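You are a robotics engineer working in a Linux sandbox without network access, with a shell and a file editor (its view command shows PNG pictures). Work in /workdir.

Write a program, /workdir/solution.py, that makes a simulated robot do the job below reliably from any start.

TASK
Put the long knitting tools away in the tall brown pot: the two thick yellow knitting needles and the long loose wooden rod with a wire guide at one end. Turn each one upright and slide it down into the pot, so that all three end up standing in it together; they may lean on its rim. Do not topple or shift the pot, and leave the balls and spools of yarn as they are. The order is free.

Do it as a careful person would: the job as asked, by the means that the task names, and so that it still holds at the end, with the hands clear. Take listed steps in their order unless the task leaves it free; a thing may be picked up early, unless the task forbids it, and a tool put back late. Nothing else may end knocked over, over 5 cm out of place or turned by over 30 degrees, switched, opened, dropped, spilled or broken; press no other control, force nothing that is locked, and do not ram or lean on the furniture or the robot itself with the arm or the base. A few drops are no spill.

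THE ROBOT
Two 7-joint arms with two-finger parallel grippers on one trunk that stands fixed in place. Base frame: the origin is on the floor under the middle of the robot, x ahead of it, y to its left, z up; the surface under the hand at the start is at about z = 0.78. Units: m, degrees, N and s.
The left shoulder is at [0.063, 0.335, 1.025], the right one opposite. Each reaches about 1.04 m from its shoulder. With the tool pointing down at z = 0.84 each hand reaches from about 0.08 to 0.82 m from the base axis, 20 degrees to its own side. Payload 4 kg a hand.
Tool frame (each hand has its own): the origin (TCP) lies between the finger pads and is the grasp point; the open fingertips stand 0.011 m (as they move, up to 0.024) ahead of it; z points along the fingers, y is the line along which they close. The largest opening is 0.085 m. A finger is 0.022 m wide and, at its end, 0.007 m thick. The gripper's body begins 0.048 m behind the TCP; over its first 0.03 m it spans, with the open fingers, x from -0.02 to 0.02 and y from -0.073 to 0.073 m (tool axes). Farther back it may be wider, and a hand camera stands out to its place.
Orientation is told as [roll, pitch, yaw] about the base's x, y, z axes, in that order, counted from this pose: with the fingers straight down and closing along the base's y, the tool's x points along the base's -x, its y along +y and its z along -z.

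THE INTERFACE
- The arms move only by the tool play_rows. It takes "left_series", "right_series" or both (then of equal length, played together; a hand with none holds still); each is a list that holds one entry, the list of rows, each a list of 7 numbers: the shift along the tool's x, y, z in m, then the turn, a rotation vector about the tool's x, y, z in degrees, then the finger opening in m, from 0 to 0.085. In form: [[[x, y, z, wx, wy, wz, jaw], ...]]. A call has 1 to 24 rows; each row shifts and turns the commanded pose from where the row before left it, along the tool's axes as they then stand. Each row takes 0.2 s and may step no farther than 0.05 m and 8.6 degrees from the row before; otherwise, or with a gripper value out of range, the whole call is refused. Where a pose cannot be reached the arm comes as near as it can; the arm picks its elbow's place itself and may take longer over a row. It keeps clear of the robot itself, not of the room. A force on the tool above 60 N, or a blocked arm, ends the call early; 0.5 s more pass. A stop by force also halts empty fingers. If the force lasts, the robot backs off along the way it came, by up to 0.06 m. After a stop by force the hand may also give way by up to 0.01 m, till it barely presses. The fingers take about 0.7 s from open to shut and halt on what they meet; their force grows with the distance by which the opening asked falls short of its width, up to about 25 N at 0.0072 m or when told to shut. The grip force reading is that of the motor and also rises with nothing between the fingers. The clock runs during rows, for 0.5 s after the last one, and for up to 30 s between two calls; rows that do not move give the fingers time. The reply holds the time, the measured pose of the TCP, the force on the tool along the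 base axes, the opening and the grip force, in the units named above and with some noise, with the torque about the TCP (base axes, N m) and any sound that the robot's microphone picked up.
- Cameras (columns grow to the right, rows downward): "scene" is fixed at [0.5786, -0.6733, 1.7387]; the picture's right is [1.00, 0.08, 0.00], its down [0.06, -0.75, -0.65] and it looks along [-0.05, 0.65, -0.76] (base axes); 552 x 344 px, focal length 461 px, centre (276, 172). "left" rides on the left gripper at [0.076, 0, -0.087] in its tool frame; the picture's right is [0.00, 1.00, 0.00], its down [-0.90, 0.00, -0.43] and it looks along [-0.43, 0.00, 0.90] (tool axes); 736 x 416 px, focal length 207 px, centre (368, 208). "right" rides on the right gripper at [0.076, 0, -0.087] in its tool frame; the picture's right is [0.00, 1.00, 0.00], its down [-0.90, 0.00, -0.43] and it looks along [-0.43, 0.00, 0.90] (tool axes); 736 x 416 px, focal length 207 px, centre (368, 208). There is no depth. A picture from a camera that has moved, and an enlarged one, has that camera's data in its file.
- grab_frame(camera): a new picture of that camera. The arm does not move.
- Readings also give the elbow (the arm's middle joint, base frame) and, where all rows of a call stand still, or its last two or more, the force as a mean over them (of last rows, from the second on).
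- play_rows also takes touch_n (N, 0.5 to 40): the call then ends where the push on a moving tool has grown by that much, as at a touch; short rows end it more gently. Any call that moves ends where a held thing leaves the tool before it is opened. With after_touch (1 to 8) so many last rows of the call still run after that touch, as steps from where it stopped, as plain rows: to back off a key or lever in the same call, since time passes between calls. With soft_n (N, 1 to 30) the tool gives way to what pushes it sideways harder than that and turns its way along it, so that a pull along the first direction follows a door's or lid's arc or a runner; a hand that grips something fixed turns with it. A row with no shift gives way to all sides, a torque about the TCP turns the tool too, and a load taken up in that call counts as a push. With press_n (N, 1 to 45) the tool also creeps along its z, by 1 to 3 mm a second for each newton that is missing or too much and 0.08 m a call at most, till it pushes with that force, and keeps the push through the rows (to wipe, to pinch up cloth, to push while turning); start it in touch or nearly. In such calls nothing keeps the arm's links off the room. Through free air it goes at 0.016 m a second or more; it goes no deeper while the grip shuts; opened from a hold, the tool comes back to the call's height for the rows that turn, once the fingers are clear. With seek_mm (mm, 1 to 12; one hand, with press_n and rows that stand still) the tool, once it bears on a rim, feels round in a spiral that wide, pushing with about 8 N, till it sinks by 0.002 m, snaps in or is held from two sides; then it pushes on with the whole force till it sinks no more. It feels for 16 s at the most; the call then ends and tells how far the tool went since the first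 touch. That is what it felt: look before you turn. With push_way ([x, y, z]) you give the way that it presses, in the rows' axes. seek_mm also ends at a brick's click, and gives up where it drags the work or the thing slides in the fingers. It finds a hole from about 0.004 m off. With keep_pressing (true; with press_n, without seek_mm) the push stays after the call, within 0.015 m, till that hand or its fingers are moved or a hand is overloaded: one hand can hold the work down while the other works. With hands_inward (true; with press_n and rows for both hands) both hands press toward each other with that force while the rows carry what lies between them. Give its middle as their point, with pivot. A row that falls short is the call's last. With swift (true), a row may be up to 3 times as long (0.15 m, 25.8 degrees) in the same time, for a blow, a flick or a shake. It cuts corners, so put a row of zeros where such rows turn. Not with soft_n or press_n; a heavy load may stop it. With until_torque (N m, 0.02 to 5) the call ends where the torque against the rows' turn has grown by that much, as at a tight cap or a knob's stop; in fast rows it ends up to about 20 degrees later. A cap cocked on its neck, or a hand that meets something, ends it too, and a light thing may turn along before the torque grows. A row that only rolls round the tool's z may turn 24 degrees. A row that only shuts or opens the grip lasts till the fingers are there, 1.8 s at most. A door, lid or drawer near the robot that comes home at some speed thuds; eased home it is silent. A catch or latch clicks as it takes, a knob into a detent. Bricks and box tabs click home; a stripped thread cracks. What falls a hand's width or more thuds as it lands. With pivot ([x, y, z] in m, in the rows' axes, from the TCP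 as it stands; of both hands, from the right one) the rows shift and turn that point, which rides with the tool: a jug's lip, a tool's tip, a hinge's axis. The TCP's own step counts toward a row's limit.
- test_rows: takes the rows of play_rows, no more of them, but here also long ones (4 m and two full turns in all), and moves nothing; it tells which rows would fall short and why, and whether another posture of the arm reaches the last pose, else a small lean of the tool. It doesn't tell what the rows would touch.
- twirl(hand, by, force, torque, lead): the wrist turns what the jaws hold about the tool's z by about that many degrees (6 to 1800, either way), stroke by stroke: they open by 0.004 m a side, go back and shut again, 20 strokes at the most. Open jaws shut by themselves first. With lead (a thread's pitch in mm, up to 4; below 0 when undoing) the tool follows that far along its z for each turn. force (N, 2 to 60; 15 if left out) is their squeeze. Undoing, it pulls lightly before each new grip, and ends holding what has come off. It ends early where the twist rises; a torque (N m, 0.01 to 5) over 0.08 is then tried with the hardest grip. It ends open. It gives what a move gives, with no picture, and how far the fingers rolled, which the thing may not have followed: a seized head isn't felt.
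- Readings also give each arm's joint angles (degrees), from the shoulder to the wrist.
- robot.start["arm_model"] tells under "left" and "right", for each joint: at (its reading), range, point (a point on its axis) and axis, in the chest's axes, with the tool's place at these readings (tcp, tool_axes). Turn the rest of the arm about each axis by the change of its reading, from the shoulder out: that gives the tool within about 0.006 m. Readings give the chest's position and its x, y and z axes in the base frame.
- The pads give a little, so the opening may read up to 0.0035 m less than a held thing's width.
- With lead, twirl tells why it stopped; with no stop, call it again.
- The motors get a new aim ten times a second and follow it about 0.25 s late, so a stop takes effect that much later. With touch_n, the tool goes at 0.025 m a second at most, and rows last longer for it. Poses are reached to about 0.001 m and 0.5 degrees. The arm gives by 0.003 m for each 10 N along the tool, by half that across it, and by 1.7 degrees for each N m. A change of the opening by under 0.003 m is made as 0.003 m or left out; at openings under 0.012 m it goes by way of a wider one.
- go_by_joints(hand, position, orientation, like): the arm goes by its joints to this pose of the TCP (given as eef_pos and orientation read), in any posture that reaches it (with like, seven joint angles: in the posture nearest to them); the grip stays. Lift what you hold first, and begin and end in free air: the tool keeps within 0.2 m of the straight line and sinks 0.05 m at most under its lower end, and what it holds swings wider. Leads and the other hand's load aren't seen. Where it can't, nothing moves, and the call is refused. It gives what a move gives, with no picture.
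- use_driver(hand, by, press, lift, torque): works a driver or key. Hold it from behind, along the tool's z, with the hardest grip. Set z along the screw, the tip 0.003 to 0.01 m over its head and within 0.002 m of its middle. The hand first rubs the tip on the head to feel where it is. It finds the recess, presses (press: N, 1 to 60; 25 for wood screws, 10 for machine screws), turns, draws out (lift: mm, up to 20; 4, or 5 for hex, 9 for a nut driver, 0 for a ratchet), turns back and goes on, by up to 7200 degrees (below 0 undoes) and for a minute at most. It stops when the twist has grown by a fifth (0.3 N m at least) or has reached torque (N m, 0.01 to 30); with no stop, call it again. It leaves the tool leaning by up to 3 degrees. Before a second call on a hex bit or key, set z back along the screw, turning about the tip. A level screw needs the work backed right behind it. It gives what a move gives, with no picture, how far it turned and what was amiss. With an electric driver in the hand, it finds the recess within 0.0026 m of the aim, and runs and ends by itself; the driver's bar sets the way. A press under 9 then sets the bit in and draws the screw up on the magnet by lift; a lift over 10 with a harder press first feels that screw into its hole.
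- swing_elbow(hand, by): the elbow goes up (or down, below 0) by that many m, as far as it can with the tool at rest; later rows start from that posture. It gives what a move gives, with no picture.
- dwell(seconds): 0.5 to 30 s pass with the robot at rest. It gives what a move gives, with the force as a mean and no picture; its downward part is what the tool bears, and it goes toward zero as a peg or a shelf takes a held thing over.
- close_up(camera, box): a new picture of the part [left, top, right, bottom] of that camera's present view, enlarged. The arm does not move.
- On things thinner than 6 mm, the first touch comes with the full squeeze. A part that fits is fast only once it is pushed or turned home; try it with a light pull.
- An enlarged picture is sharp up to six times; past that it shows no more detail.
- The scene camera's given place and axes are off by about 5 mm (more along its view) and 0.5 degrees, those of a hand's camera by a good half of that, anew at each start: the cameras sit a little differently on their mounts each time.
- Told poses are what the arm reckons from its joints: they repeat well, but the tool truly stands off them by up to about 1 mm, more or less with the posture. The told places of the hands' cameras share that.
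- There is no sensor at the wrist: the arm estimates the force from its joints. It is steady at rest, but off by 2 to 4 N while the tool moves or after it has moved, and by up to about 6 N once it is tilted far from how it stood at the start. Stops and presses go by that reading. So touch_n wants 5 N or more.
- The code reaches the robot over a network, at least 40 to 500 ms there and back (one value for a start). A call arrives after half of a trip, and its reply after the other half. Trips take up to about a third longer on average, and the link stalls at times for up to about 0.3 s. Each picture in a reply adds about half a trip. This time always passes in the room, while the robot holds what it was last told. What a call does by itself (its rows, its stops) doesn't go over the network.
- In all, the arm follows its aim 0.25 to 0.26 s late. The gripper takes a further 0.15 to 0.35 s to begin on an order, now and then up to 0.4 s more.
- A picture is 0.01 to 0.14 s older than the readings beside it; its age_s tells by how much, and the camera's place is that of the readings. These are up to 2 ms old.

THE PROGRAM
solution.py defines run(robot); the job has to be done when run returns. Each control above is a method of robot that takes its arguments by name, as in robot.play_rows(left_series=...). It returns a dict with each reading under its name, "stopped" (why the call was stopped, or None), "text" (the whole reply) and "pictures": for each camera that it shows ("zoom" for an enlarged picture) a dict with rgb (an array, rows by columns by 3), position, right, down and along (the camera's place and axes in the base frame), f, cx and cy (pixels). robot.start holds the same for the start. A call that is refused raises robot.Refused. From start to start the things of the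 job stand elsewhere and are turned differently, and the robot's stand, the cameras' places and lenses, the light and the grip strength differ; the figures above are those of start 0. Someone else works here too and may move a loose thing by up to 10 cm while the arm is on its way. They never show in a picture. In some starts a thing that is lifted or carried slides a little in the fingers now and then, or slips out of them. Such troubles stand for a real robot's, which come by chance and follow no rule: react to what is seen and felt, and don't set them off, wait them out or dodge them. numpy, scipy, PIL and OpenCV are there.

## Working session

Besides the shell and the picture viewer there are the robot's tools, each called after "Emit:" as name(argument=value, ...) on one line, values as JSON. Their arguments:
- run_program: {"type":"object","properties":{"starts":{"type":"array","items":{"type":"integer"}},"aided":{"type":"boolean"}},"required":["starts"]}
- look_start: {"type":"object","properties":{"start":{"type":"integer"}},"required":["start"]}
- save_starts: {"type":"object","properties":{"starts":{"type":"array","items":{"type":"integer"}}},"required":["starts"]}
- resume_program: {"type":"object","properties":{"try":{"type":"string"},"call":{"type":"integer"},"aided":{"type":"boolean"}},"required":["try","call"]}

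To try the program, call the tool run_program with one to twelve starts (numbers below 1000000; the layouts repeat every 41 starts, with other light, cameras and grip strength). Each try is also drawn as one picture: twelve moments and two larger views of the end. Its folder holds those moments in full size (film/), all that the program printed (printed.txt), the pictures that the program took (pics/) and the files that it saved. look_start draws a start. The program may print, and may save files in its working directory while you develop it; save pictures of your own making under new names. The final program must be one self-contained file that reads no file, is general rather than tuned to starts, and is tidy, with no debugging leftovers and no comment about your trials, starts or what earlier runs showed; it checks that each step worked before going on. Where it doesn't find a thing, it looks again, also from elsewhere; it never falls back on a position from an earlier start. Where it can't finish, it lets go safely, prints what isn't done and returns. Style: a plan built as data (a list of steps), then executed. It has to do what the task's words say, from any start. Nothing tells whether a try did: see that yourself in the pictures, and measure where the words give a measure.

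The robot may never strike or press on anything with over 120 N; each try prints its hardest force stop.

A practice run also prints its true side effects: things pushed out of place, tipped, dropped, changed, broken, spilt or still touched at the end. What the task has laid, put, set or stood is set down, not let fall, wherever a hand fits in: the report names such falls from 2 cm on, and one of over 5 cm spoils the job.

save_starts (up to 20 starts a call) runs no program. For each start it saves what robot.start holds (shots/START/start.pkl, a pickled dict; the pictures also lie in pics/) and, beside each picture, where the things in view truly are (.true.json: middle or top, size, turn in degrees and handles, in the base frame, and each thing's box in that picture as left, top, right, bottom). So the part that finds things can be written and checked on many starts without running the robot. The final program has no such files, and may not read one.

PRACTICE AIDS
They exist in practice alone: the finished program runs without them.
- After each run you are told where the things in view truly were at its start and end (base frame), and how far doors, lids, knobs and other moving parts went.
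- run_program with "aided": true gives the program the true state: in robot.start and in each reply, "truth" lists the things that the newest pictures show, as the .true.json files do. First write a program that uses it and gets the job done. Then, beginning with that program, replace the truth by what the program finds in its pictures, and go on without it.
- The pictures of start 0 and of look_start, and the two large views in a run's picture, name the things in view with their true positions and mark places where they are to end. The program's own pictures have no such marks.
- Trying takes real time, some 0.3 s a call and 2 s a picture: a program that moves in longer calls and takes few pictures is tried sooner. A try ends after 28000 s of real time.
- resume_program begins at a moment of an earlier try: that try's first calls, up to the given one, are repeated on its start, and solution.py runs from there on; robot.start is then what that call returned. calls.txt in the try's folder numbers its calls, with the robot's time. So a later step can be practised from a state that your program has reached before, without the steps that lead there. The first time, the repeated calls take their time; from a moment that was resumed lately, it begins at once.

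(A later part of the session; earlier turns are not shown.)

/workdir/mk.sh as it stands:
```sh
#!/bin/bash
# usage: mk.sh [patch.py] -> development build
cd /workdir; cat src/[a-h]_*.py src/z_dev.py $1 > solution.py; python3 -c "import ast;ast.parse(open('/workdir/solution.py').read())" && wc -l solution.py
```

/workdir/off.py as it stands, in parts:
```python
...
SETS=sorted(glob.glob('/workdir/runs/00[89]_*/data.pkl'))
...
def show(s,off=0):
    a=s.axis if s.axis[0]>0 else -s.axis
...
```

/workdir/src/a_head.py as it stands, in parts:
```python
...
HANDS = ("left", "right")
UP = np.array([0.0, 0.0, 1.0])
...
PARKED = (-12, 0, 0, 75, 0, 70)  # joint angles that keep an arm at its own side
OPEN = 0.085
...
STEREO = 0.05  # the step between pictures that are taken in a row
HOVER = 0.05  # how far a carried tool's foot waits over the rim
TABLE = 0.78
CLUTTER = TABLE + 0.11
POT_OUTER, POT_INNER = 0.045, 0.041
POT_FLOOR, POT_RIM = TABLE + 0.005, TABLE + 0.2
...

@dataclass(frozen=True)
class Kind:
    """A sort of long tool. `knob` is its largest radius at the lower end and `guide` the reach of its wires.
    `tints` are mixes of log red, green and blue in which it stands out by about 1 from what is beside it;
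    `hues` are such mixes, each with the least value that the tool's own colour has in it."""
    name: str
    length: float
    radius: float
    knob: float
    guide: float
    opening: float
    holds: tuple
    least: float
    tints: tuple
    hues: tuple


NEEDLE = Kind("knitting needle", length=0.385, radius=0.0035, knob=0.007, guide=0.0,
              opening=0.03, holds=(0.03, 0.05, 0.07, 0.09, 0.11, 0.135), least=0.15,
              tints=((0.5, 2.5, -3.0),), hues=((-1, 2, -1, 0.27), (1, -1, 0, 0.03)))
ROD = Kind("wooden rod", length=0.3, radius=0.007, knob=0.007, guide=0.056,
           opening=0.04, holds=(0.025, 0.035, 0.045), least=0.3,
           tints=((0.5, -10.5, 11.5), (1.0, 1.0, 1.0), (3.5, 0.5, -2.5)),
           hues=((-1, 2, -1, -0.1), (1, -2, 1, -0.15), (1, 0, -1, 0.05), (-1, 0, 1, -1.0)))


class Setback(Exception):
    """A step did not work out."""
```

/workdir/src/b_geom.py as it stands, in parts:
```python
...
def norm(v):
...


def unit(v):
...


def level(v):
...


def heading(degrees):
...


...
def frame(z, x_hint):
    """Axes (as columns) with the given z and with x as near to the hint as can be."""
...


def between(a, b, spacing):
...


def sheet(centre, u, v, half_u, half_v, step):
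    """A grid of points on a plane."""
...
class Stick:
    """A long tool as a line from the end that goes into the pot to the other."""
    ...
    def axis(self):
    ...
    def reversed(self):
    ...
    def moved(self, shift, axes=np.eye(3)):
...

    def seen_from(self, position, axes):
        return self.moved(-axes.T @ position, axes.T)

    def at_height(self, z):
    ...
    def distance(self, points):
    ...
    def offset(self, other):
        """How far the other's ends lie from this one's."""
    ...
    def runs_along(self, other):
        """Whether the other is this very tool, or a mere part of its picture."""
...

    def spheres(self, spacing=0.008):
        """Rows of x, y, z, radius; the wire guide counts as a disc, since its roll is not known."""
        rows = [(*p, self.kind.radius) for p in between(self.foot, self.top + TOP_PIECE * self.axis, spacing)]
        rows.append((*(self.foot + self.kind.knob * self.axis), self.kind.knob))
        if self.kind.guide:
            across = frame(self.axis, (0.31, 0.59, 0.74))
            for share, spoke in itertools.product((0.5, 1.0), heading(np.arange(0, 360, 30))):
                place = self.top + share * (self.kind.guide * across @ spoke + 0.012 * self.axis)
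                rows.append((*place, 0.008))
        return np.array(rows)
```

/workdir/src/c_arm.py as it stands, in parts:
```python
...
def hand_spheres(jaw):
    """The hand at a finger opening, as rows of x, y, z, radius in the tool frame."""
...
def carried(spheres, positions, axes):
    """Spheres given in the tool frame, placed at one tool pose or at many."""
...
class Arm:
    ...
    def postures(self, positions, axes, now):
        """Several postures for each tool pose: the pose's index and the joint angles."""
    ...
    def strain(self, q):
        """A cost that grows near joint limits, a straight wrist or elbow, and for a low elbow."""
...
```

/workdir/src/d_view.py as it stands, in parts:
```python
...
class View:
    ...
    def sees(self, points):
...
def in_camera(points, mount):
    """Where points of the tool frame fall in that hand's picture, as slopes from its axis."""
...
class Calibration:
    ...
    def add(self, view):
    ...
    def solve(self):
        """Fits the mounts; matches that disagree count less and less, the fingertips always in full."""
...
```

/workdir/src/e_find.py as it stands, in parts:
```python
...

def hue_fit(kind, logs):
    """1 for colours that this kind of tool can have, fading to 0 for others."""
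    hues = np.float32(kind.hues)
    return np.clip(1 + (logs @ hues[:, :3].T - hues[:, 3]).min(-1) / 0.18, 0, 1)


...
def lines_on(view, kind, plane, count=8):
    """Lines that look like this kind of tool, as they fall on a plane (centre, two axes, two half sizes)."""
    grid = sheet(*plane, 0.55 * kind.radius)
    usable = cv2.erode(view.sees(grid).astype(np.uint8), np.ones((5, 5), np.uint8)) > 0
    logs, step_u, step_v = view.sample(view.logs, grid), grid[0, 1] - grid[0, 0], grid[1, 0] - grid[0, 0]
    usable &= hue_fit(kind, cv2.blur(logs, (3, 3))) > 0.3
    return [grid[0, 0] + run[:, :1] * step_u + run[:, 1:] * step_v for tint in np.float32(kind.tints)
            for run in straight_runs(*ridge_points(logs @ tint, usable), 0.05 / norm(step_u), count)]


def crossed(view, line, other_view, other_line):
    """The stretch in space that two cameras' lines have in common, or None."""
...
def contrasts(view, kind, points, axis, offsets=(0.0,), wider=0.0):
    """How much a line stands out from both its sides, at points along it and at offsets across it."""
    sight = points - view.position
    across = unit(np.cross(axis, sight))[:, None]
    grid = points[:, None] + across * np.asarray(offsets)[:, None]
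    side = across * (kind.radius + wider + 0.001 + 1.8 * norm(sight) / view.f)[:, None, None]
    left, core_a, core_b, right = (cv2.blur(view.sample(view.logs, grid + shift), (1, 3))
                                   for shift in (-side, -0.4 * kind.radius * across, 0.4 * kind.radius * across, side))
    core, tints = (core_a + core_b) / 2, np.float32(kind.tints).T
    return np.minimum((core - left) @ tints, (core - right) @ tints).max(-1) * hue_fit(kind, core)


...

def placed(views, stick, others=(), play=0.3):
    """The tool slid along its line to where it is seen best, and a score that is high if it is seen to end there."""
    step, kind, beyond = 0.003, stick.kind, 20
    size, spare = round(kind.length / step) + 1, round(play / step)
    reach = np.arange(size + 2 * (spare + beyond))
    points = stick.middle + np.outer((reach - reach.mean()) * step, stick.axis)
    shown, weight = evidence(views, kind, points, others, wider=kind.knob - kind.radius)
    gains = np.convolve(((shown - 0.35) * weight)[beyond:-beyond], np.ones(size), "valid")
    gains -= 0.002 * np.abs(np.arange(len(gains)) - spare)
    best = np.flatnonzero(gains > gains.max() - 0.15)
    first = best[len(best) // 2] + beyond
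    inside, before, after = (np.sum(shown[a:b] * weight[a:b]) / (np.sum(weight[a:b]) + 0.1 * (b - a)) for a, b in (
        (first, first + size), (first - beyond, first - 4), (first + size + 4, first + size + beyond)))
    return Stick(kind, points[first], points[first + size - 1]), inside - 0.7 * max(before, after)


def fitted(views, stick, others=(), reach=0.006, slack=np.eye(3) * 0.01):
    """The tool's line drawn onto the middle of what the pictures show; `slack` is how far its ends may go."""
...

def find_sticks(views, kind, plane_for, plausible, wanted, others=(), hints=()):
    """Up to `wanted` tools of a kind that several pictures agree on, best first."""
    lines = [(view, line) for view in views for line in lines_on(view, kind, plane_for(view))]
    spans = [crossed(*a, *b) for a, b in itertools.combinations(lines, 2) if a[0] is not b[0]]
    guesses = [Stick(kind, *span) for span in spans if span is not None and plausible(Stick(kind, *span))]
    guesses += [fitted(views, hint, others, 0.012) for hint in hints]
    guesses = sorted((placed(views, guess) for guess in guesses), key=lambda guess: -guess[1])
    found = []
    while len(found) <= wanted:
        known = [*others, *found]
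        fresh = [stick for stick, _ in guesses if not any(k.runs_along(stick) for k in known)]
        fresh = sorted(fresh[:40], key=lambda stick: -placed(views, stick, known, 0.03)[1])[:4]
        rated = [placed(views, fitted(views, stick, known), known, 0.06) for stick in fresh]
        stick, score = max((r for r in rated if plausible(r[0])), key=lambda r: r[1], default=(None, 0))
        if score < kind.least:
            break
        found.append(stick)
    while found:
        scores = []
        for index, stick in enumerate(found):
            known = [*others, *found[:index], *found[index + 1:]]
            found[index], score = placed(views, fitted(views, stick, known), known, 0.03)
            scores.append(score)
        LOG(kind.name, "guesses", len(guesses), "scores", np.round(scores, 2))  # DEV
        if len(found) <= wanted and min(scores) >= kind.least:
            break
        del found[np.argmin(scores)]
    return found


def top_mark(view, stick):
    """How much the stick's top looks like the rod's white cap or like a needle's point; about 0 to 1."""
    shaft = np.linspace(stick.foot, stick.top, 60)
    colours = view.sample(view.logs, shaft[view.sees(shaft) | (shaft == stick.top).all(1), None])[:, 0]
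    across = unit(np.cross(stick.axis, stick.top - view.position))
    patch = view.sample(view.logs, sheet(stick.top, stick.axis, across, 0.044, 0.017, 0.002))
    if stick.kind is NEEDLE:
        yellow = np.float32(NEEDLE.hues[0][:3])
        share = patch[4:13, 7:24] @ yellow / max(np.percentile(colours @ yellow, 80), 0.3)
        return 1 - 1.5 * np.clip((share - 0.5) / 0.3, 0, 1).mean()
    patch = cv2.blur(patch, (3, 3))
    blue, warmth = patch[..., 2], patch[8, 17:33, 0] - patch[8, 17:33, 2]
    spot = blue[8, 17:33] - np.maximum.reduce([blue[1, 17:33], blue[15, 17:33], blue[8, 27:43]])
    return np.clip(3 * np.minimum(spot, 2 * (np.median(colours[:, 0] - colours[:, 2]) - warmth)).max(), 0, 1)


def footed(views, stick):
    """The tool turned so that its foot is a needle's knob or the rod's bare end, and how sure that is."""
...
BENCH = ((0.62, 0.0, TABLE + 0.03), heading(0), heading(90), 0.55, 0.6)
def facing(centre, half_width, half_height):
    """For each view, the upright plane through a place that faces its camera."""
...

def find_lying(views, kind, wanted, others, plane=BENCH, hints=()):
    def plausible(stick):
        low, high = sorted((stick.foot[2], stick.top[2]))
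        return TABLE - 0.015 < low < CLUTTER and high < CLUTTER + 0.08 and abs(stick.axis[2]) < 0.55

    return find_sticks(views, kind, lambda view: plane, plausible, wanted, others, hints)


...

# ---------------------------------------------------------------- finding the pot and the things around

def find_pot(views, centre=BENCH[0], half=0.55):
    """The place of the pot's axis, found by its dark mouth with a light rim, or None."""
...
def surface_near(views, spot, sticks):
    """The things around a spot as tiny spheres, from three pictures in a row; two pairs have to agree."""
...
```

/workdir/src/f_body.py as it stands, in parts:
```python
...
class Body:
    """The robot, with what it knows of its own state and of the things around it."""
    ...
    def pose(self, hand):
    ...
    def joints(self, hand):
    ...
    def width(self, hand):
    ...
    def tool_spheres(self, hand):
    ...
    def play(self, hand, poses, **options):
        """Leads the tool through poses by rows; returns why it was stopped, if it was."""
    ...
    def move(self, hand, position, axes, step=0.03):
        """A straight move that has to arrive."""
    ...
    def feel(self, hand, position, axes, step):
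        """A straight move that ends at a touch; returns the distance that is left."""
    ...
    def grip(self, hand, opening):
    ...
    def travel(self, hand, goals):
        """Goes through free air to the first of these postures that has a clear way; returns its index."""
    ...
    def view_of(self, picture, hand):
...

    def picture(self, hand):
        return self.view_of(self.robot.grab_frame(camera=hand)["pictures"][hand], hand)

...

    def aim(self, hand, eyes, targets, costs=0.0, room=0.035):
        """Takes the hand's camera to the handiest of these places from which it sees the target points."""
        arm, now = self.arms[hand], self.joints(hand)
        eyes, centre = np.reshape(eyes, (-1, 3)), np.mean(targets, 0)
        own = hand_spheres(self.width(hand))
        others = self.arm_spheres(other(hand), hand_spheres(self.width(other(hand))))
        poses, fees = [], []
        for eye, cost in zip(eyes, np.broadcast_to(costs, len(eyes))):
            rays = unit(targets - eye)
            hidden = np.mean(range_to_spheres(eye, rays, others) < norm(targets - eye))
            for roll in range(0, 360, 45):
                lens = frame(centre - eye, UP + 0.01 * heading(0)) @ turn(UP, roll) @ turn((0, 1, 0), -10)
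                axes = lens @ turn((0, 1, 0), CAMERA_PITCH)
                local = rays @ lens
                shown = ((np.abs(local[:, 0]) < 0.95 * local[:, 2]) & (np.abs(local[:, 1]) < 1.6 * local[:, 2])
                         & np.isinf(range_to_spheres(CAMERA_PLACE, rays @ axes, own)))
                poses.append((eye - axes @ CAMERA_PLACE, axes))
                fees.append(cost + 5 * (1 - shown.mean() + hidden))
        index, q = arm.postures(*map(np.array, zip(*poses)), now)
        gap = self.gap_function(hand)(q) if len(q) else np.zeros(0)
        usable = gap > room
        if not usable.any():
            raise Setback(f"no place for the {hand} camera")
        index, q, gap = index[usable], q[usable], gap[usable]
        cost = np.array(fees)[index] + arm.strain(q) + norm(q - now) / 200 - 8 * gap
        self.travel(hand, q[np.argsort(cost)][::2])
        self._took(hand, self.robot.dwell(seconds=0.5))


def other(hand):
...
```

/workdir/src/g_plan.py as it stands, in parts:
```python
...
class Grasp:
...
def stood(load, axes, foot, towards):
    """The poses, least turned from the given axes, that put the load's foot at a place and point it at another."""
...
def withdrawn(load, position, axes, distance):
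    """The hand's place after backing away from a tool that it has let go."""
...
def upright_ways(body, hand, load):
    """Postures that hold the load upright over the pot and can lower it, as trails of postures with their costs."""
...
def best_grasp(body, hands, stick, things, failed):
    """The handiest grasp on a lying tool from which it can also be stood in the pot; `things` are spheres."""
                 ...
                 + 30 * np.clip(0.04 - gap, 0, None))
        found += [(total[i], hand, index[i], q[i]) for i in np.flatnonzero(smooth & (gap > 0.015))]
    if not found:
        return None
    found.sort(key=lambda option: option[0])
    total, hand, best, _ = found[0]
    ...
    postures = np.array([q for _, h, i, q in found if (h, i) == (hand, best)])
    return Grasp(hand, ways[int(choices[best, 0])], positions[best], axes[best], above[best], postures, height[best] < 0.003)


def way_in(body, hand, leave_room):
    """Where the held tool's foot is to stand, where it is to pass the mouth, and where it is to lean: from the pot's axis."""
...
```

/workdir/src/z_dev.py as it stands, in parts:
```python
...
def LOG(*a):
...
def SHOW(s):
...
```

```bash
cd /workdir && python3 - <<'EOF'
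def sub(path, old, new, count=1):
    s=open(path).read()
    assert old in s, (path, old[:60])
    open(path,'w').write(s.replace(old,new) if count==0 else s.replace(old,new,count))
def cut(path, a, b, new):
    s=open(path).read(); i=s.index(a); j=s.index(b,i) if b else len(s)
    open(path,'w').write(s[:i]+new+s[j:])

cut('src/a_head.py','@dataclass(frozen=True)\nclass Kind','class Setback','''@dataclass(frozen=True)
class Look:
    """How a tool shows in pictures. `tints` are mixes of log red, green and blue in which it stands out by about 1
    from what is beside it; `hues` are such mixes, each with the least value that the tool's own colour has in it."""
    tints: tuple
    hues: tuple


@dataclass(frozen=True)
class Kind:
    """A sort of long tool."""
    name: str
    count: int
    length: float
    radius: float
    knob: float  # its largest radius at the end that goes into the pot
    guide: float  # the reach of the wires at its other end
    opening: float  # of the fingers, before and after the grip
    holds: tuple  # distances of possible grips from its top
    least: float  # the score from which it counts as seen
    lying: Look
    upright: Look

    def look(self, direction):
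        return self.upright if abs(direction[2]) > 0.7 else self.lying


NEEDLE = Kind("knitting needle", count=2, length=0.385, radius=0.0035, knob=0.007, guide=0.0, opening=0.03,
              holds=(0.03, 0.05, 0.07, 0.09, 0.11, 0.135), least=0.2,
              lying=Look(tints=((0.5, 2.5, -3),), hues=((-1, 2, -1, 0.27), (1, -1, 0, 0.03))),
              upright=Look(tints=((0.5, 2.5, -3), (2, 0.5, -3)),
                           hues=((-1, 2, -1, 0.1), (1, -1, 0, 0.03), (1, 0, -1, 0.5))))
ROD = Kind("wooden rod", count=1, length=0.3, radius=0.007, knob=0.007, guide=0.056, opening=0.04,
           holds=(0.025, 0.035, 0.045), least=0.3,
           lying=Look(tints=((0.5, -10.5, 11.5), (1, 1, 1), (3.5, 0.5, -2.5)),
                      hues=((-1, 2, -1, -0.1), (1, -2, 1, -0.15), (1, 0, -1, 0.05), (-1, 0, 1, -1.0))),
           upright=Look(tints=((0.5, -10.5, 11.5), (1, 1, 1), (4, 0, -4), (3, -5, 0)),
                        hues=((-1, 2, -1, -0.18), (1, -2, 1, -0.12), (1, 0, -1, 0.2), (-1, 0, 1, -1.1))))
KINDS = (NEEDLE, ROD)  # in the order of the work: the rod's wires would be in the needles' way


''')

sub('src/b_geom.py','''    def spheres(self, spacing=0.008):''','''    def lies_under(self, other):
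        mine, theirs = between(self.foot, self.top, 0.003), between(other.foot, other.top, 0.003)
        gaps = norm(level(mine[:, None] - theirs))
        here, there = np.unravel_index(gaps.argmin(), gaps.shape)
        return gaps[here, there] < 0.012 and theirs[there, 2] > mine[here, 2]

    def spheres(self, spacing=0.008):''')
sub('src/b_geom.py','''    def seen_from(self''','''    def towards(self, direction):
        return self if self.axis @ direction > 0 else self.reversed()

    def slid(self, place, along):
        """The whole tool on the same line, with the point nearest to a place that far from its foot."""
        foot = self.foot + ((place - self.foot) @ self.axis - along) * self.axis
        return Stick(self.kind, foot, foot + self.kind.length * self.axis)

    def seen_from(self''')

p='src/e_find.py'
sub(p,'''def hue_fit(kind, logs):
    """1 for colours that this kind of tool can have, fading to 0 for others."""
    hues = np.float32(kind.hues)''','''def hue_fit(look, logs):
    """1 for colours that a tool can have, fading to 0 for others."""
    hues = np.float32(look.hues)''')
sub(p,"    grid = sheet(*plane, 0.55 * kind.radius)\n","    grid, look = sheet(*plane, 0.55 * kind.radius), kind.look(plane[2])\n")
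sub(p,"hue_fit(kind, cv2.blur","hue_fit(look, cv2.blur")
sub(p,"for tint in np.float32(kind.tints)","for tint in np.float32(look.tints)")
sub(p,"    sight = points - view.position\n    across = unit(np.cross(axis, sight))[:, None]","    look, sight = kind.look(axis), points - view.position\n    across = unit(np.cross(axis, sight))[:, None]")
sub(p,"np.float32(kind.tints).T","np.float32(look.tints).T")
sub(p,"hue_fit(kind, core)","hue_fit(look, core)")
sub(p,"def placed(views, stick, others=(), play=0.3):","def placed(views, stick, others, play):")
sub(p,"NEEDLE.hues[0][:3]","NEEDLE.lying.hues[0][:3]")
cut(p,"def find_sticks(","def top_mark(",'''def find_sticks(views, kind, wanted, others, hints, plane_for, settled, play):
    """Up to `wanted` tools of a kind that several pictures agree on. `settled` turns a line into a tool where one
    can be, else into None; `play` is how far along its line that tool may still be off."""
    def rated(stick, known):
        stick = settled(fitted(views, stick, known))
        return placed(views, stick, known, min(play, 0.06)) if stick else (None, 0)

    lines = [(view, line) for view in views for line in lines_on(view, kind, plane_for(view))]
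    spans = [crossed(*a, *b) for a, b in itertools.combinations(lines, 2) if a[0] is not b[0]]
    guesses = [Stick(kind, *span) for span in spans if span is not None]
    guesses += [fitted(views, hint, others, 0.012) for hint in hints]
    guesses = [placed(views, guess, (), play) for guess in map(settled, guesses) if guess]
    guesses = [guess for guess, _ in sorted(guesses, key=lambda guess: -guess[1])]
    found = []
    while len(found) <= wanted:
        known = [*others, *found]
        fresh = [guess for guess in guesses if not any(stick.runs_along(guess) for stick in known)]
        fresh = sorted(fresh[:40], key=lambda guess: -placed(views, guess, known, 0.03)[1])[:4]
        stick, score = max((rated(guess, known) for guess in fresh), key=lambda r: r[1], default=(None, 0))
        if score < kind.least:
            break
        found.append(stick)
    while found:
        scores = []
        for index, old in enumerate(found):
            stick, score = rated(old, [*others, *found[:index], *found[index + 1:]])
            found[index] = stick or old
            scores.append(score)
        LOG(kind.name, "guesses", len(guesses), "scores", np.round(scores, 2))  # DEV
        if len(found) <= wanted and min(scores) >= kind.least:
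            break
        del found[np.argmin(scores)]
    return found


''')
cut(p,"def find_lying(","# ---------------------------------------------------------------- finding the pot",'''def find_lying(views, kind, wanted, others, hints=(), plane=BENCH):
    def settled(stick):
        low, high = sorted((stick.foot[2], stick.top[2]))
        return stick if TABLE - 0.015 < low < CLUTTER and high < POT_RIM + 0.06 and abs(stick.axis[2]) < 0.7 else None

    return find_sticks(views, kind, wanted, others, hints, lambda view: plane, settled, 0.3)


def find_standing(views, kind, wanted, others, hints, pot):
    def settled(line):
        if abs(line.axis[2]) < 0.87:
            return None
        foot, mouth = line.at_height(POT_FLOOR), line.at_height(POT_RIM)
        inside = norm(level(mouth - pot)) < POT_INNER + 0.005 and norm(level(foot - pot)) < POT_INNER + 0.015
        return line.towards(UP).slid(foot, 0) if inside else None

    plane_for = facing(pot + (POT_RIM + 0.08) * UP, 0.17, 0.14)
    return find_sticks(views, kind, wanted, others, hints, plane_for, settled, 0.03)


def find_held(views, expected, pads, others):
    def settled(line):
        stick = line.towards(expected.axis).slid(pads, (pads - expected.foot) @ expected.axis)
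        return stick if stick.axis @ expected.axis > 0.7 and stick.distance(pads) < 0.03 else None

    found = find_sticks(views, expected.kind, 1, others, [expected], facing(expected.middle, 0.3, 0.25), settled, 0.045)
    return found[0] if found else None


''')

p='src/f_body.py'
cut(p,"    def picture(self, hand):","    def aim(",'''    def picture(self, hand, targets=None):
        """A new picture; with target points, an enlarged one of the part that shows them."""
        if targets is None:
            return self.view_of(self.robot.grab_frame(camera=hand)["pictures"][hand], hand)
        lens, (position, axes) = self.robot.start["pictures"][hand], self.pose(hand)
        size = np.array(np.shape(lens["rgb"])[1::-1])
        slopes = in_camera((targets - position) @ axes, self.calibration.mounts[hand])
        pixels = np.clip(slopes * lens["f"] + (lens["cx"], lens["cy"]), 0, size)
        half = size / 2 * np.clip(np.max(np.ptp(pixels, axis=0) / size) + 0.03, 0.3, 1)
        middle = np.clip((pixels.min(0) + pixels.max(0)) / 2, half, size - half)
        box = np.round([*(middle - half), *(middle + half)]).astype(int).tolist()
        return self.view_of(self.robot.close_up(camera=hand, box=box)["pictures"]["zoom"], hand)

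    def pictures_in_a_row(self, hand, way, targets=None):
        """Three pictures, from the present place and from either side of it; the middle one is taken last."""
        position, axes = self.pose(hand)
        views = []
        for side in (-1, 1, 0):
            self.move(hand, position + side * STEREO * way, axes, step=0.045)
            self.play(hand, [self.pose(hand)])
            views.append(self.picture(hand, targets))
        return [views[0], views[2], views[1]]

''')
sub('src/g_plan.py','''    return Grasp(hand, ways[int(choices[best, 0])], positions[best], axes[best], above[best], postures, height[best] < 0.003)''',
'''    way, depth = choices[best, [0, 5]]
    return Grasp(hand, ways[int(way)], positions[best], axes[best], above[best], postures, depth > 0.015)''')
EOF
cat > src/h_job.py <<'EOF'
# ---------------------------------------------------------------- the job

class Job:
    """The steps of the work. Each checks its outcome and raises Setback if that is not as it should be."""

    def __init__(self, robot):
        self.body = Body(robot)
        self.lying, self.failed = [], []
        self.looks = self.searches = 0
        self.target = self.grasp = self.entry = None

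    def missing(self):
        """The kinds of the tools that do not stand in the pot."""
        standing = [stick.kind for stick in self.body.standing]
        return [kind for kind in KINDS for _ in range(kind.count - standing.count(kind))]

    @property
    def hand(self):
        return self.grasp.hand

    def held(self):
        return self.body.load[self.hand].moved(*self.body.pose(self.hand))

    def hold(self, stick):
        self.body.load[self.hand] = stick.seen_from(*self.body.pose(self.hand))

    # ---- looking

    def learn_from(self, views):
        calibration = self.body.calibration
        if len(calibration.known) < 14:
            for view in views:
                calibration.add(view)
            calibration.solve()

    def locate_pot(self, views):
        body = self.body
        pot = None if body.pot is None else find_pot(views, body.pot, 0.2)
        pot = find_pot(views) if pot is None else pot
        if pot is None:
            raise Setback("the pot was not found")
        if body.pot is not None:
            body.standing = [stick.moved(pot - body.pot) for stick in body.standing]
        body.pot = pot
        for view in views:
            view.pot = pot
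        LOG("pot", pot)  # DEV

    def locate_standing(self, views, kinds, others=()):
        """As many tools of these kinds as are seen to stand in the pot."""
        body, found = self.body, []
        for kind in dict.fromkeys(kinds):
            hints = [stick for stick in body.standing if stick.kind is kind]
            found += find_standing(views, kind, kinds.count(kind), [*others, *found], hints, body.pot)
        LOG("standing", *(SHOW(stick) for stick in found))  # DEV
        return found

    def over_pot(self, *rings):
        """Points on rings round the pot's axis, each given by its height over the rim and its radius."""
        spokes = heading(np.arange(0, 360, 90))
        return np.vstack([self.body.pot + (POT_RIM + height) * UP + radius * spokes for height, radius in rings])

    def pot_pictures(self, hand, height):
        """Three pictures of the pot and of what is over it, up to a height."""
        body = self.body
        way = unit(np.cross(UP, body.pot - body.pose(hand)[0]))
        views = body.pictures_in_a_row(hand, way, self.over_pot((-0.02, 0.13), (height, 0.1)))
        self.locate_pot(views)
        return views

    def face_pot(self, hand, height, across=None):
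        """Brings a camera to the pot's side, if it can so that it looks across the given direction."""
        self.looks += 1
        sides = heading(np.arange(0, 360, 20) + 7 * self.looks)
        eyes = self.body.pot + np.vstack([r * sides + z * UP for r, z in ((0.25, 1.17), (0.31, 1.22))])
        costs = np.repeat((0, 0.3), len(sides)) + (0 if across is None else np.tile((sides @ across) ** 2, 2))
        self.body.aim(hand, eyes, self.over_pot((0, 0.06), (0.1, 0.08), (height, 0.05)), costs, room=STEREO + 0.015)

    def bench_pictures(self):
        """Looks over the bench with both hands, from other places each time."""
        body, views = self.body, []
        jitter = 0.06 * min(self.looks, 1) * heading(137 * self.looks)
        self.looks += 1
        for hand, side in zip(HANDS, (1, -1)):
            for eye, middle in (((0.72, 0.2, 1.2), (0.82, 0, 0.8)), ((0.48, 0.28, 1.28), (0.45, -0.03, 0.85))):
                eyes = np.multiply(eye, (1, side, 1)) + jitter + np.outer((0, 0.06, 0.12), (0, side, 0.7))
                area = sheet(np.multiply(middle, (1, side, 1)), heading(0), heading(90), 0.22, 0.22, 0.109)
                with contextlib.suppress(Setback):
                    body.aim(hand, eyes, area.reshape(-1, 3), (0, 0.3, 0.6))
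                views.append(body.picture(hand))
        return views

    def survey(self):
        """Finds the pot, the tools that stand in it and those that lie about."""
        body, first, views = self.body, not self.looks, []
        if first:
            views = [body.view_of(body.robot.start["pictures"][hand], hand) for hand in HANDS]
            body.pot = find_pot(views)
        views += self.bench_pictures()
        self.learn_from(views)
        self.locate_pot(views)
        if not first:
            hand = HANDS[int(body.pot[1] > 0)]
            self.face_pot(hand, 0.2)
            everything = [kind for kind in KINDS for _ in range(kind.count)]
            body.standing = self.locate_standing(views + self.pot_pictures(hand, 0.22), everything)
        self.lying, missing = [], self.missing()
        for kind in dict.fromkeys(missing):
            found = [footed(views, stick) for stick in find_lying(views, kind, missing.count(kind), self.lying + body.standing)]
            self.lying += [stick for stick, sure in found if sure > 0.3 or not kind.guide]
        LOG("lying", *(SHOW(stick) for stick in self.lying))  # DEV
        self.searches = self.searches + 1 if len(self.lying) < len(missing) else 0
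        if self.searches and (self.searches < 3 or not self.lying):
            raise Setback("not all of the tools were found")

    def park(self, hand):
        """Takes a hand out to its own side."""
        now = self.body.joints(hand)
        goal = np.array([*PARKED, np.clip(now[6], -140, 140)])
        if np.abs(goal - now).max() > 8:
            self.body.travel(hand, [goal])

    # ---- taking a tool

    def choose(self, kind):
        """Picks the uppermost of the lying tools of a kind, and a hand for it."""
        def burden(stick):
            return sum(stick.lies_under(lying) for lying in self.lying if lying is not stick), -stick.middle[2]

        self.plan_grasp(HANDS, min((stick for stick in self.lying if stick.kind is kind), key=burden), [])
        self.park(other(self.hand))

    def plan_grasp(self, hands, stick, things):
        things = [*things, *(lying.spheres(0.004) for lying in self.lying if lying is not stick)]
        grasp = best_grasp(self.body, hands, stick, things, self.failed)
        if grasp is None:
            raise Setback(f"no grasp on the {stick.kind.name} was found")
        self.target, self.grasp = stick, grasp

    def look_closely(self):
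        """Measures the chosen tool and what lies around it, and settles the grasp."""
        body = self.body
        for _ in range(3):
            old, kind = self.target, self.target.kind
            body.travel(self.hand, self.grasp.postures)
            views = body.pictures_in_a_row(self.hand, self.grasp.axes[:, 1])
            self.learn_from(views[::2])
            for view in views:
                view.pot = body.pot
            alike = [stick for stick in self.lying if stick.kind is kind]
            rest = [stick for stick in self.lying if stick.kind is not kind] + body.standing
            found = find_lying(views, kind, len(alike), rest, alike, (old.middle, heading(0), heading(90), 0.33, 0.33))
            new = self.renew(views, alike, found).get(old)
            LOG("close", *(SHOW(stick) for stick in found))  # DEV
            if new is None:
                raise Setback(f"the {kind.name} is no longer where it was")
            ground = surface_near(views, self.grasp.position, self.lying)
            self.plan_grasp([self.hand], new, [ground[ground[:, 2] > TABLE + 0.022]])
            spot, view = self.grasp.position, views[1]
            if view.sees(spot + 0.04 * heading(np.arange(0, 360, 60))).mean() > 0.8 and norm(spot - view.position) < 0.36:
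                return
        raise Setback(f"the {kind.name} could not be seen well")

    def renew(self, views, known, found):
        """Replaces the known tools by the nearest of those found anew."""
        renewed, used = {}, []
        for old, new in sorted(itertools.product(known, found), key=lambda pair: pair[0].offset(pair[1])):
            if old not in renewed and new not in used and old.offset(new) < 0.16:
                used.append(new)
                turned, sure = footed(views, new)
                renewed[old] = turned if sure > 0.4 else turned.towards(old.axis)
        self.lying = [renewed.get(stick, stick) for stick in self.lying]
        return renewed

    def take(self):
        """Comes close, checks that the tool is still there, feels its way down and shuts the fingers."""
        body, grasp, hand = self.body, self.grasp, self.hand
        stick, kind = grasp.stick, grasp.stick.kind
        body.travel(hand, grasp.postures)
        body.jaw[hand] = kind.opening
        if body.feel(hand, grasp.near, grasp.axes, 0.02) > 0.005:
            raise Setback(f"the {hand} hand met something on its way to the {kind.name}")
        others, views = [lying for lying in self.lying if lying is not self.target], [body.picture(hand)]
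        seen, score = placed(views, fitted(views, stick, others, 0.008), others, 0.12)
        LOG("recheck", round(score, 2), seen.foot - stick.foot, seen.top - stick.top)  # DEV
        if score < kind.least or norm(seen.middle - stick.middle) > 0.025:
            raise Setback(f"the {kind.name} has moved")
        beyond = 0.008 * grasp.low
        left = body.feel(hand, grasp.position - beyond * UP, grasp.axes, 0.004)
        LOG("left", left, body.pose(hand)[0] - grasp.position)  # DEV
        if left > beyond + 0.008:
            raise Setback(f"the {hand} hand met something near the {kind.name}")
        if body.now["stopped"]:
            body.move(hand, body.pose(hand)[0] + 0.002 * UP, grasp.axes)
        body.grip(hand, 0.0)
        LOG("width", body.width(hand))  # DEV
        if not kind.radius < body.width(hand) < 2 * kind.radius + 0.004:
            raise Setback(f"the fingers did not close on the {kind.name}")
        load = stick.seen_from(*body.pose(hand))
        body.load[hand] = Stick(kind, load.foot * (1, 0, 1), load.top * (1, 0, 1))
        self.lying = others

    def lift(self):
        body, hand = self.body, self.hand
        position, axes = body.pose(hand)
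        spheres = carried(body.tool_spheres(hand), position, axes)
        rise = CLUTTER + 0.05 - np.min(spheres[:, 2] - spheres[:, 3])
        body.move(hand, position + 0.03 * UP, axes, step=0.008)
        body.move(hand, position + max(rise, 0.05) * UP, axes, step=0.02)

    # ---- standing it in the pot

    def carry(self):
        """Turns the tool upright and brings it over the pot."""
        body, hand = self.body, self.hand
        trails, costs = upright_ways(body, hand, body.load[hand])
        trails = trails[np.argsort(costs + norm(trails[:, 0] - body.joints(hand)) / 400)]
        trail = trails[body.travel(hand, trails[:, 0])]
        body.reserved[hand] = list(body.arms[hand].spheres(trail, hand_spheres(0.04)) + (0, 0, 0, 0.02))

    def watch(self):
        """The other hand measures the pot, what stands in it, and how the tool sits in the fingers."""
        body, hand = self.body, self.hand
        for _ in range(5):
            try:
                if self.measure_over_pot():
                    return
                self.park(other(hand))
                self.carry()
            except Setback as trouble:
                if body.load[hand] is None:
                    raise
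                print(f"Looking again: {trouble}.")
        raise Setback("the tool could not be brought over the pot")

    def measure_over_pot(self):
        """Returns whether the held tool hangs ready over the pot."""
        body, (position, axes) = self.body, self.body.pose(self.hand)
        self.face_pot(other(self.hand), 0.3, unit(level(axes[:, 2])))
        views = self.pot_pictures(other(self.hand), position[2] - POT_RIM)
        seen = find_held(views, self.held(), position, body.standing)
        if seen is None:
            raise Setback("the tool in the hand was not seen")
        LOG("held", SHOW(seen), seen.foot - self.held().foot, seen.top - self.held().top)  # DEV
        self.hold(seen)
        sticks = [seen, *body.standing]
        scores = [placed(views, stick, [s for s in sticks if s is not stick], 0.0)[1] for stick in body.standing]
        LOG("still", np.round(scores, 2))  # DEV
        if min(scores, default=1) < 0.3:
            standing = self.locate_standing(views, [stick.kind for stick in body.standing], [seen])
            body.standing = standing if len(standing) == len(body.standing) else body.standing
        return norm(level(seen.foot - body.pot)) < 0.05 and seen.axis[2] > 0.98 and seen.foot[2] > POT_RIM + 0.02

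    def glance(self):
        """One more picture from the watching hand; returns how far the tool's foot has strayed from the pot since."""
        body, expected = self.body, self.held()
        position, axes = body.pose(self.hand)
        views = [body.picture(other(self.hand), self.over_pot((-0.02, 0.13), (position[2] - POT_RIM, 0.1)))]
        before = expected.foot - body.pot
        self.locate_pot(views)
        slack = frame(expected.axis, axes[:, 1]) * (0.0005, 0.02, 0.001)
        seen, score = placed(views, fitted(views, expected, body.standing, 0.015, slack), body.standing, 0.03)
        LOG("glance", round(score, 2), seen.foot - expected.foot, seen.top - expected.top)  # DEV
        if score < expected.kind.least:
            return np.inf
        self.hold(seen.slid(expected.foot, 0))
        return norm(level(self.held().foot - body.pot - before))

    def on_the_way_in(self, height):
        """The hand's pose with the tool on its planned line, the foot at a height."""
        foot, mouth, _ = self.entry
        place = self.body.pot + foot + (mouth - foot) * (height - POT_FLOOR) / (POT_RIM - POT_FLOOR)
        return stood(self.body.load[self.hand], self.body.pose(self.hand)[1], place, place + mouth - foot)

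    def lower(self):
        """Slides the tool down to the floor of the pot; if that fails, draws it out and measures anew."""
        body, hand = self.body, self.hand
        for _ in range(4):
            self.entry = way_in(body, hand, leave_room=len(self.missing()) > 1)
            if self.entry is None:
                break
            if self.slide_down():
                return
            (position, axes), held = body.pose(hand), self.held()
            body.move(hand, position + held.axis * max(POT_RIM + HOVER - held.foot[2], 0) / held.axis[2], axes, 0.015)
            self.watch()
        raise Setback("no way into the pot was found")

    def slide_down(self):
        """Returns whether the tool has come to stand on the pot's floor."""
        body, hand = self.body, self.hand
        body.move(hand, *self.on_the_way_in(POT_RIM + 0.03), step=0.015)
        if self.glance() > 0.008:
            return False
        body.move(hand, *self.on_the_way_in(POT_RIM + 0.025), step=0.01)
        if body.feel(hand, *self.on_the_way_in(POT_RIM - 0.03), 0.01) > 0.005 or self.glance() > 0.008:
            return False
        if body.feel(hand, *self.on_the_way_in(POT_FLOOR + 0.03), 0.01) < 0.005:
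            body.feel(hand, *self.on_the_way_in(POT_FLOOR - 0.03), 0.003)
        LOG("down", self.held().foot - body.pot)  # DEV
        return bool(body.now["stopped"]) and self.held().foot[2] < POT_FLOOR + 0.035

    def let_go(self):
        """Leans the tool towards the rim, opens the fingers and backs away."""
        body, hand = self.body, self.hand
        self.hold(self.held().slid(self.held().at_height(POT_FLOOR), 0))
        load, foot = body.load[hand], self.held().foot + 0.002 * UP
        aims = np.linspace(self.held().at_height(POT_RIM), body.pot + self.entry[2], 8)
        body.play(hand, list(zip(*stood(load, body.pose(hand)[1], foot, aims))))
        body.standing.append(self.held())
        body.load[hand] = None
        body.grip(hand, load.kind.opening)
        position, axes = body.pose(hand)
        body.move(hand, withdrawn(load, position, axes, 0.09), axes, step=0.01)
        body.reserved[hand] = []
        body.grip(hand, OPEN)

    def confirm(self):
        """Checks with both cameras that one more tool stands in the pot."""
        body = self.body
        views = self.pot_pictures(other(self.hand), 0.22) + [body.picture(self.hand)]
        views[-1].pot = body.pot
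        standing = self.locate_standing(views, [stick.kind for stick in body.standing])
        if len(standing) < len(body.standing):
            raise Setback("not all that was put in is seen to stand in the pot")
        body.standing = standing

    # ---- after a setback, and at the end

    def make_safe(self):
        """Lays a tool that is still held back where it was taken, and lifts the hands out of the clutter."""
        body = self.body
        body.reserved = {hand: [] for hand in HANDS}
        for hand in HANDS:
            if body.load[hand] is not None:
                self.lay_back()
            position, axes = body.pose(hand)
            if position[2] < CLUTTER + 0.05:
                body.grip(hand, max(body.jaw[hand], NEEDLE.opening))
                body.move(hand, position - 0.05 * axes[:, 2], axes, step=0.01)
                body.move(hand, level(body.pose(hand)[0]) + (CLUTTER + 0.1) * UP, axes)
            if body.jaw[hand] < OPEN:
                body.grip(hand, OPEN)

    def lay_back(self):
        body, grasp, hand = self.body, self.grasp, self.hand
        arm, load = body.arms[hand], body.load[hand]
        position, axes = stood(load, grasp.axes, grasp.stick.foot, grasp.stick.top)
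        if body.pose(hand)[0][2] > CLUTTER + 0.05:
            self.park(other(hand))
            _, q = arm.postures(level(position) + (CLUTTER + 0.13) * UP, axes, grasp.postures[0])
            body.travel(hand, q[np.argsort(arm.strain(q) + norm(q - grasp.postures[0]) / 100)])
        body.feel(hand, position + 0.002 * UP, axes, 0.01)
        body.load[hand] = None

    def clear_hands(self):
        for hand in HANDS:
            self.park(hand)


def plan_for(job):
    """The steps for the tools that lie about."""
    steps = []
    for stick in job.lying:
        steps += [(job.choose, stick.kind), (job.look_closely,), (job.take,), (job.lift,), (job.carry,),
                  (job.watch,), (job.lower,), (job.let_go,), (job.confirm,)]
    return steps


def run(robot):
    job = Job(robot)
    for _ in range(10):
        try:
            job.make_safe()
            job.survey()
            for step, *arguments in plan_for(job):
                LOG("STEP", step.__name__, job.body.now["clock"])  # DEV
                step(*arguments)
        except (Setback, robot.Refused) as trouble:
            print(f"Setback: {trouble}.")
            job.failed += [job.grasp] * (job.grasp is not None)
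        else:
            if not job.missing():
                break
    for step in (job.make_safe, job.clear_hands):
        with contextlib.suppress(Setback, robot.Refused):
            step()
    missing = [kind.name for kind in job.missing()]
    print(f"Not in the pot: {', '.join(missing)}." if missing else "All three tools stand in the pot.")


EOF
cat t6.py; ./mk.sh
```

```text
from off import *
for f in SETS:
    V,cal,off=load(f,'cache'); t=time.time()
    n=find_sticks(V[:6],NEEDLE,lambda v:BENCH,lies_on_bench,3); t1=time.time()
    r=find_sticks(V[:6],ROD,lambda v:BENCH,lies_on_bench,2,n[:2])
    print(f[14:-9],f'{t1-t:.1f} {time.time()-t1:.1f}')
    for s in n+r: print('   ',s.kind.name[:3],show(s,off),f'{placed(V[:6],s,[o for o in n if o is not s],.01)[1]:.2f}')
1616 solution.py
```

```bash
cd /workdir && python3 - <<'EOF'
s=open('src/h_job.py').read()
s=s.replace("""        self.locate_pot(views)
        slack =""","""        try:
            self.locate_pot(views)
        except Setback:
            return np.inf
        slack =""")
open('src/h_job.py','w').write(s)
EOF
cat > t6.py <<'EOF'
from off import *
for f in SETS:
    V,cal,off=load(f,True,6); t=time.time()
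    n=find_lying(V[:6],NEEDLE,3,[]); t1=time.time()
    r=find_lying(V[:6],ROD,2,n[:2])
    print(f[14:-9],f'{t1-t:.1f} {time.time()-t1:.1f}')
    for s in n+r: print('   ',s.kind.name[:3],show(s,off),f'{placed(V[:6],s,[o for o in n if o is not s],.01)[1]:.2f} sure {footed(V[:6],s)[1]:.2f}', [s.lies_under(o) for o in n if o is not s])
EOF
python3 t6.py; ./mk.sh
```

```text
008_start0 1.8 3.3
    kni [0.871 0.025 0.863] h=45.8 sl=1.8 0.74 sure 0.70 [np.False_]
    kni [0.848 0.006 0.849] h=33.9 sl=15.2 0.45 sure 0.64 [np.True_]
    woo [0.331 0.075 0.794] h=24.7 sl=0.5 0.85 sure 0.96 [np.False_, np.False_]
    woo [0.929 0.069 0.865] h=12.7 sl=-17.3 0.48 sure 0.19 [np.False_, np.True_]
009_start1 1.7 2.9
    kni [0.872 0.026 0.862] h=45.8 sl=1.4 0.79 sure 0.67 [np.False_]
    kni [0.846 0.003 0.848] h=34.2 sl=14.8 0.57 sure 0.61 [np.True_]
    woo [0.331 0.076 0.79 ] h=24.8 sl=-0.0 0.86 sure 0.94 [np.False_, np.False_]
    woo [0.817 0.009 0.873] h=51.2 sl=7.8 0.49 sure 0.05 [np.False_, np.False_]
009_start10 1.9 3.1
    kni [0.867 0.024 0.863] h=46.0 sl=1.7 0.82 sure 0.49 [np.False_]
    kni [0.838 0.001 0.846] h=34.2 sl=14.6 0.67 sure 0.22 [np.True_]
    woo [0.332 0.077 0.791] h=24.9 sl=-0.2 0.64 sure 0.84 [np.False_, np.False_]
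009_start16 1.9 3.0
    kni [0.873 0.029 0.862] h=45.8 sl=1.6 0.72 sure 0.74 [np.False_]
    kni [0.848 0.007 0.849] h=34.3 sl=15.1 0.40 sure 0.56 [np.True_]
    woo [0.331 0.076 0.791] h=24.7 sl=-0.3 0.85 sure 1.00 [np.False_, np.False_]
    woo [0.504 0.06  0.779] h=89.3 sl=0.8 0.43 sure 0.01 [np.False_, np.False_]
009_start2 1.7 2.7
    kni [0.878 0.034 0.86 ] h=45.9 sl=1.4 0.68 sure 0.48 [np.False_]
    kni [0.843 0.005 0.848] h=35.1 sl=15.7 0.29 sure 0.55 [np.True_]
    woo [0.331 0.076 0.786] h=24.9 sl=0.2 0.79 sure 0.99 [np.False_, np.False_]
    woo [0.504 0.112 0.78 ] h=-89.7 sl=0.5 0.38 sure 0.01 [np.False_, np.False_]
009_start23 1.8 3.0
    kni [0.87  0.027 0.861] h=45.8 sl=1.3 0.66 sure 0.32 [np.False_]
    kni [0.843 0.006 0.848] h=34.8 sl=15.6 0.34 sure 0.07 [np.True_]
    woo [0.331 0.075 0.792] h=24.9 sl=-0.1 0.79 sure 0.93 [np.False_, np.False_]
    woo [0.504 0.108 0.781] h=-90.0 sl=0.5 0.39 sure 0.00 [np.False_, np.False_]
009_start25 1.9 2.4
    kni [0.871 0.024 0.86 ] h=45.9 sl=1.5 0.78 sure 0.58 [np.False_]
    kni [0.845 0.003 0.846] h=34.1 sl=14.7 0.63 sure 0.59 [np.True_]
    woo [0.332 0.076 0.787] h=24.9 sl=-0.1 0.74 sure 0.96 [np.False_, np.False_]
    woo [0.967 0.075 0.851] h=19.4 sl=-21.0 0.62 sure 0.05 [np.False_, np.True_]
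009_start3 1.9 2.9
    kni [0.875 0.024 0.86 ] h=45.8 sl=1.3 0.81 sure 0.77 [np.False_]
    kni [0.847 0.001 0.846] h=34.3 sl=15.0 0.57 sure 0.72 [np.True_]
    woo [0.331 0.075 0.787] h=24.7 sl=0.3 0.79 sure 0.95 [np.False_, np.False_]
    woo [ 0.845 -0.603  0.791] h=-89.9 sl=0.4 0.56 sure 0.01 [np.False_, np.False_]
009_start30 1.7 3.0
    kni [0.872 0.026 0.861] h=45.9 sl=1.4 0.72 sure 0.56 [np.False_]
    kni [0.847 0.005 0.847] h=34.4 sl=14.8 0.51 sure 0.37 [np.True_]
    woo [0.335 0.075 0.789] h=24.9 sl=-0.2 0.72 sure 0.83 [np.False_, np.False_]
    woo [0.862 0.055 0.892] h=44.1 sl=26.8 0.39 sure 0.14 [np.False_, np.False_]
009_start6 1.6 2.7
    kni [0.871 0.023 0.861] h=46.0 sl=1.2 0.69 sure 0.67 [np.False_]
    kni [0.848 0.004 0.846] h=34.4 sl=14.2 0.47 sure 0.61 [np.True_]
    woo [0.328 0.073 0.786] h=24.9 sl=0.5 0.82 sure 0.99 [np.False_, np.False_]
    woo [0.84  0.025 0.867] h=43.9 sl=-3.5 0.44 sure 0.05 [np.False_, np.False_]
009_start9 1.8 2.7
    kni [0.87  0.027 0.861] h=45.9 sl=1.7 0.80 sure 0.65 [np.False_]
    kni [0.847 0.007 0.848] h=34.2 sl=14.8 0.57 sure 0.57 [np.True_]
    woo [0.331 0.076 0.793] h=24.8 sl=-0.4 0.74 sure 0.94 [np.False_, np.False_]
    woo [0.794 0.83  0.784] h=-89.9 sl=-3.6 0.42 sure 0.24 [np.False_, np.False_]
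1619 solution.py
```

```bash
cd /workdir && python3 - <<'EOF'
s=open('src/h_job.py').read()
old=s[s.index("            found = [footed(views, stick) for stick in find_lying"):s.index('        LOG("lying"')]
s=s.replace(old,"""            self.lying += find_on_bench(views, kind, missing.count(kind), self.lying + body.standing)
""")
open('src/h_job.py','w').write(s)
s=open('src/e_find.py').read()
s=s.replace('''def find_standing(''','''def find_on_bench(views, kind, wanted, others):
    """Lying tools, foot first. Wooden edges look much like the rod, so that has to show its cap."""
    if kind is NEEDLE:
        return [footed(views, stick)[0] for stick in find_lying(views, kind, wanted, others)]
    found = [footed(views, stick) for stick in find_lying(views, kind, wanted + 2, others)]
    return [stick for stick, sure in found if sure > 0.4][:wanted]


def find_standing(''')
open('src/e_find.py','w').write(s)
s=open('src/a_head.py').read().replace("least=0.2,","least=0.15,"); open('src/a_head.py','w').write(s)
EOF
./mk.sh
```

```text
1626 solution.py
```

Emit:
run_program(starts=[0,11,19,10])

```text
start 0: the program ran to its end; ended at 392 s after 204 calls; force stops 0; side effects: none; picture: runs/012_start0/film.png
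truly, at the start (base frame, m): thick knitting needle middle [0.864, 0.018, 0.862], turned 137.0 degrees; needle pot middle [0.44, -0.16, 0.88], turned -90.0 degrees; thick knitting needle middle [0.837, -0.003, 0.844], turned -48.0 degrees; thread-guide mast middle [0.326, 0.084, 0.785], turned -65.0 degrees
truly, at the end (base frame, m): thick knitting needle middle [0.473, -0.167, 0.974], turned -120.0 degrees; needle pot middle [0.44, -0.16, 0.88], turned -90.0 degrees; thick knitting needle middle [0.475, -0.161, 0.977], turned 93.0 degrees; thread-guide mast middle [0.444, -0.144, 0.941], turned 62.0 degrees
truly, parts that move: kitchen scale tare button slides from 0 (shut) to 2 (open) mm: -0 at the start, -0 to -0 on the way, -0 at the end; lever of the button press turns from 0 (shut) to 62 (open) degrees: -0 at the start, -0 to -0 on the way, -0 at the end
All three tools stand in the pot.

start 11: the program ran to its end; ended at 413 s after 189 calls; force stops 0; side effects: none; picture: runs/012_start11/film.png
truly, at the start (base frame, m): thick knitting needle middle [0.964, 0.118, 0.862], turned 137.0 degrees; needle pot middle [0.54, -0.06, 0.88], turned -90.0 degrees; thick knitting needle middle [0.937, 0.097, 0.844], turned -48.0 degrees; thread-guide mast middle [0.426, 0.184, 0.785], turned -65.0 degrees
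truly, at the end (base frame, m): thick knitting needle middle [0.572, -0.071, 0.974], turned -106.0 degrees; needle pot middle [0.54, -0.06, 0.88], turned -90.0 degrees; thick knitting needle middle [0.571, -0.077, 0.981], turned 82.0 degrees; thread-guide mast middle [0.515, -0.049, 0.939], turned 6.0 degrees
truly, parts that move: kitchen scale tare button slides from 0 (shut) to 2 (open) mm: -0 at the start, -0 to -0 on the way, -0 at the end
All three tools stand in the pot.

start 19: the program ran to its end; ended at 399 s after 243 calls; force stops 0; side effects: none; picture: runs/012_start19/film.png
truly, at the start (base frame, m): thick knitting needle middle [0.964, 0.068, 0.862], turned 137.0 degrees; needle pot middle [0.54, -0.11, 0.88], turned -90.0 degrees; thick knitting needle middle [0.937, 0.047, 0.844], turned -48.0 degrees; thread-guide mast middle [0.426, 0.134, 0.785], turned -65.0 degrees
truly, at the end (base frame, m): thick knitting needle middle [0.573, -0.117, 0.973], turned -114.0 degrees; needle pot middle [0.54, -0.11, 0.88], turned -90.0 degrees; thick knitting needle middle [0.572, -0.125, 0.979], turned 90.0 degrees; thread-guide mast middle [0.515, -0.105, 0.941], turned 67.0 degrees; lever of the button press middle [0.643, 0.782, 1.087], turned to -0.0 degrees (shut 0.0, open 62.0)
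truly, parts that move: lever of the button press turns from 0 (shut) to 62 (open) degrees: -0 at the start, -0 to -0 on the way, -0 at the end; kitchen scale tare button slides from 0 (shut) to 2 (open) mm: -0 at the start, -0 to -0 on the way, -0 at the end
Setback: the wooden rod has moved.
All three tools stand in the pot.

start 10: the program ran to its end; ended at 394 s after 240 calls; force stops 0; side effects: none; picture: runs/012_start10/film.png
truly, at the start (base frame, m): thick knitting needle middle [0.914, -0.082, 0.862], turned 137.0 degrees; needle pot middle [0.49, -0.26, 0.88], turned -90.0 degrees; thick knitting needle middle [0.887, -0.103, 0.844], turned -48.0 degrees; thread-guide mast middle [0.376, -0.016, 0.785], turned -65.0 degrees
truly, at the end (base frame, m): thick knitting needle middle [0.512, -0.285, 0.974], turned -135.0 degrees; needle pot middle [0.49, -0.26, 0.88], turned -90.0 degrees; thick knitting needle middle [0.508, -0.291, 0.98], turned 2.0 degrees; thread-guide mast middle [0.475, -0.239, 0.939], turned 0.0 degrees
truly, parts that move: row key of the counter slides from 0 (shut) to 2 (open) mm: -0 at the start, -0 to -0 on the way, -0 at the end; zero key of the counter slides from 0 (shut) to 2 (open) mm: -0 at the start, -0 to -0 on the way, -0 at the end; kitchen scale tare button slides from 0 (shut) to 2 (open) mm: -0 at the start, -0 to -0 on the way, -0 at the end; ram of the button press slides from 0 (shut) to 48 (open) mm: 0 at the start, 0 to 0 on the way, 0 at the end; lever of the button press turns from 0 (shut) to 62 (open) degrees: -0 at the start, -0 to -0 on the way, -0 at the end
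Setback: no grasp on the knitting needle was found.
All three tools stand in the pot.
```

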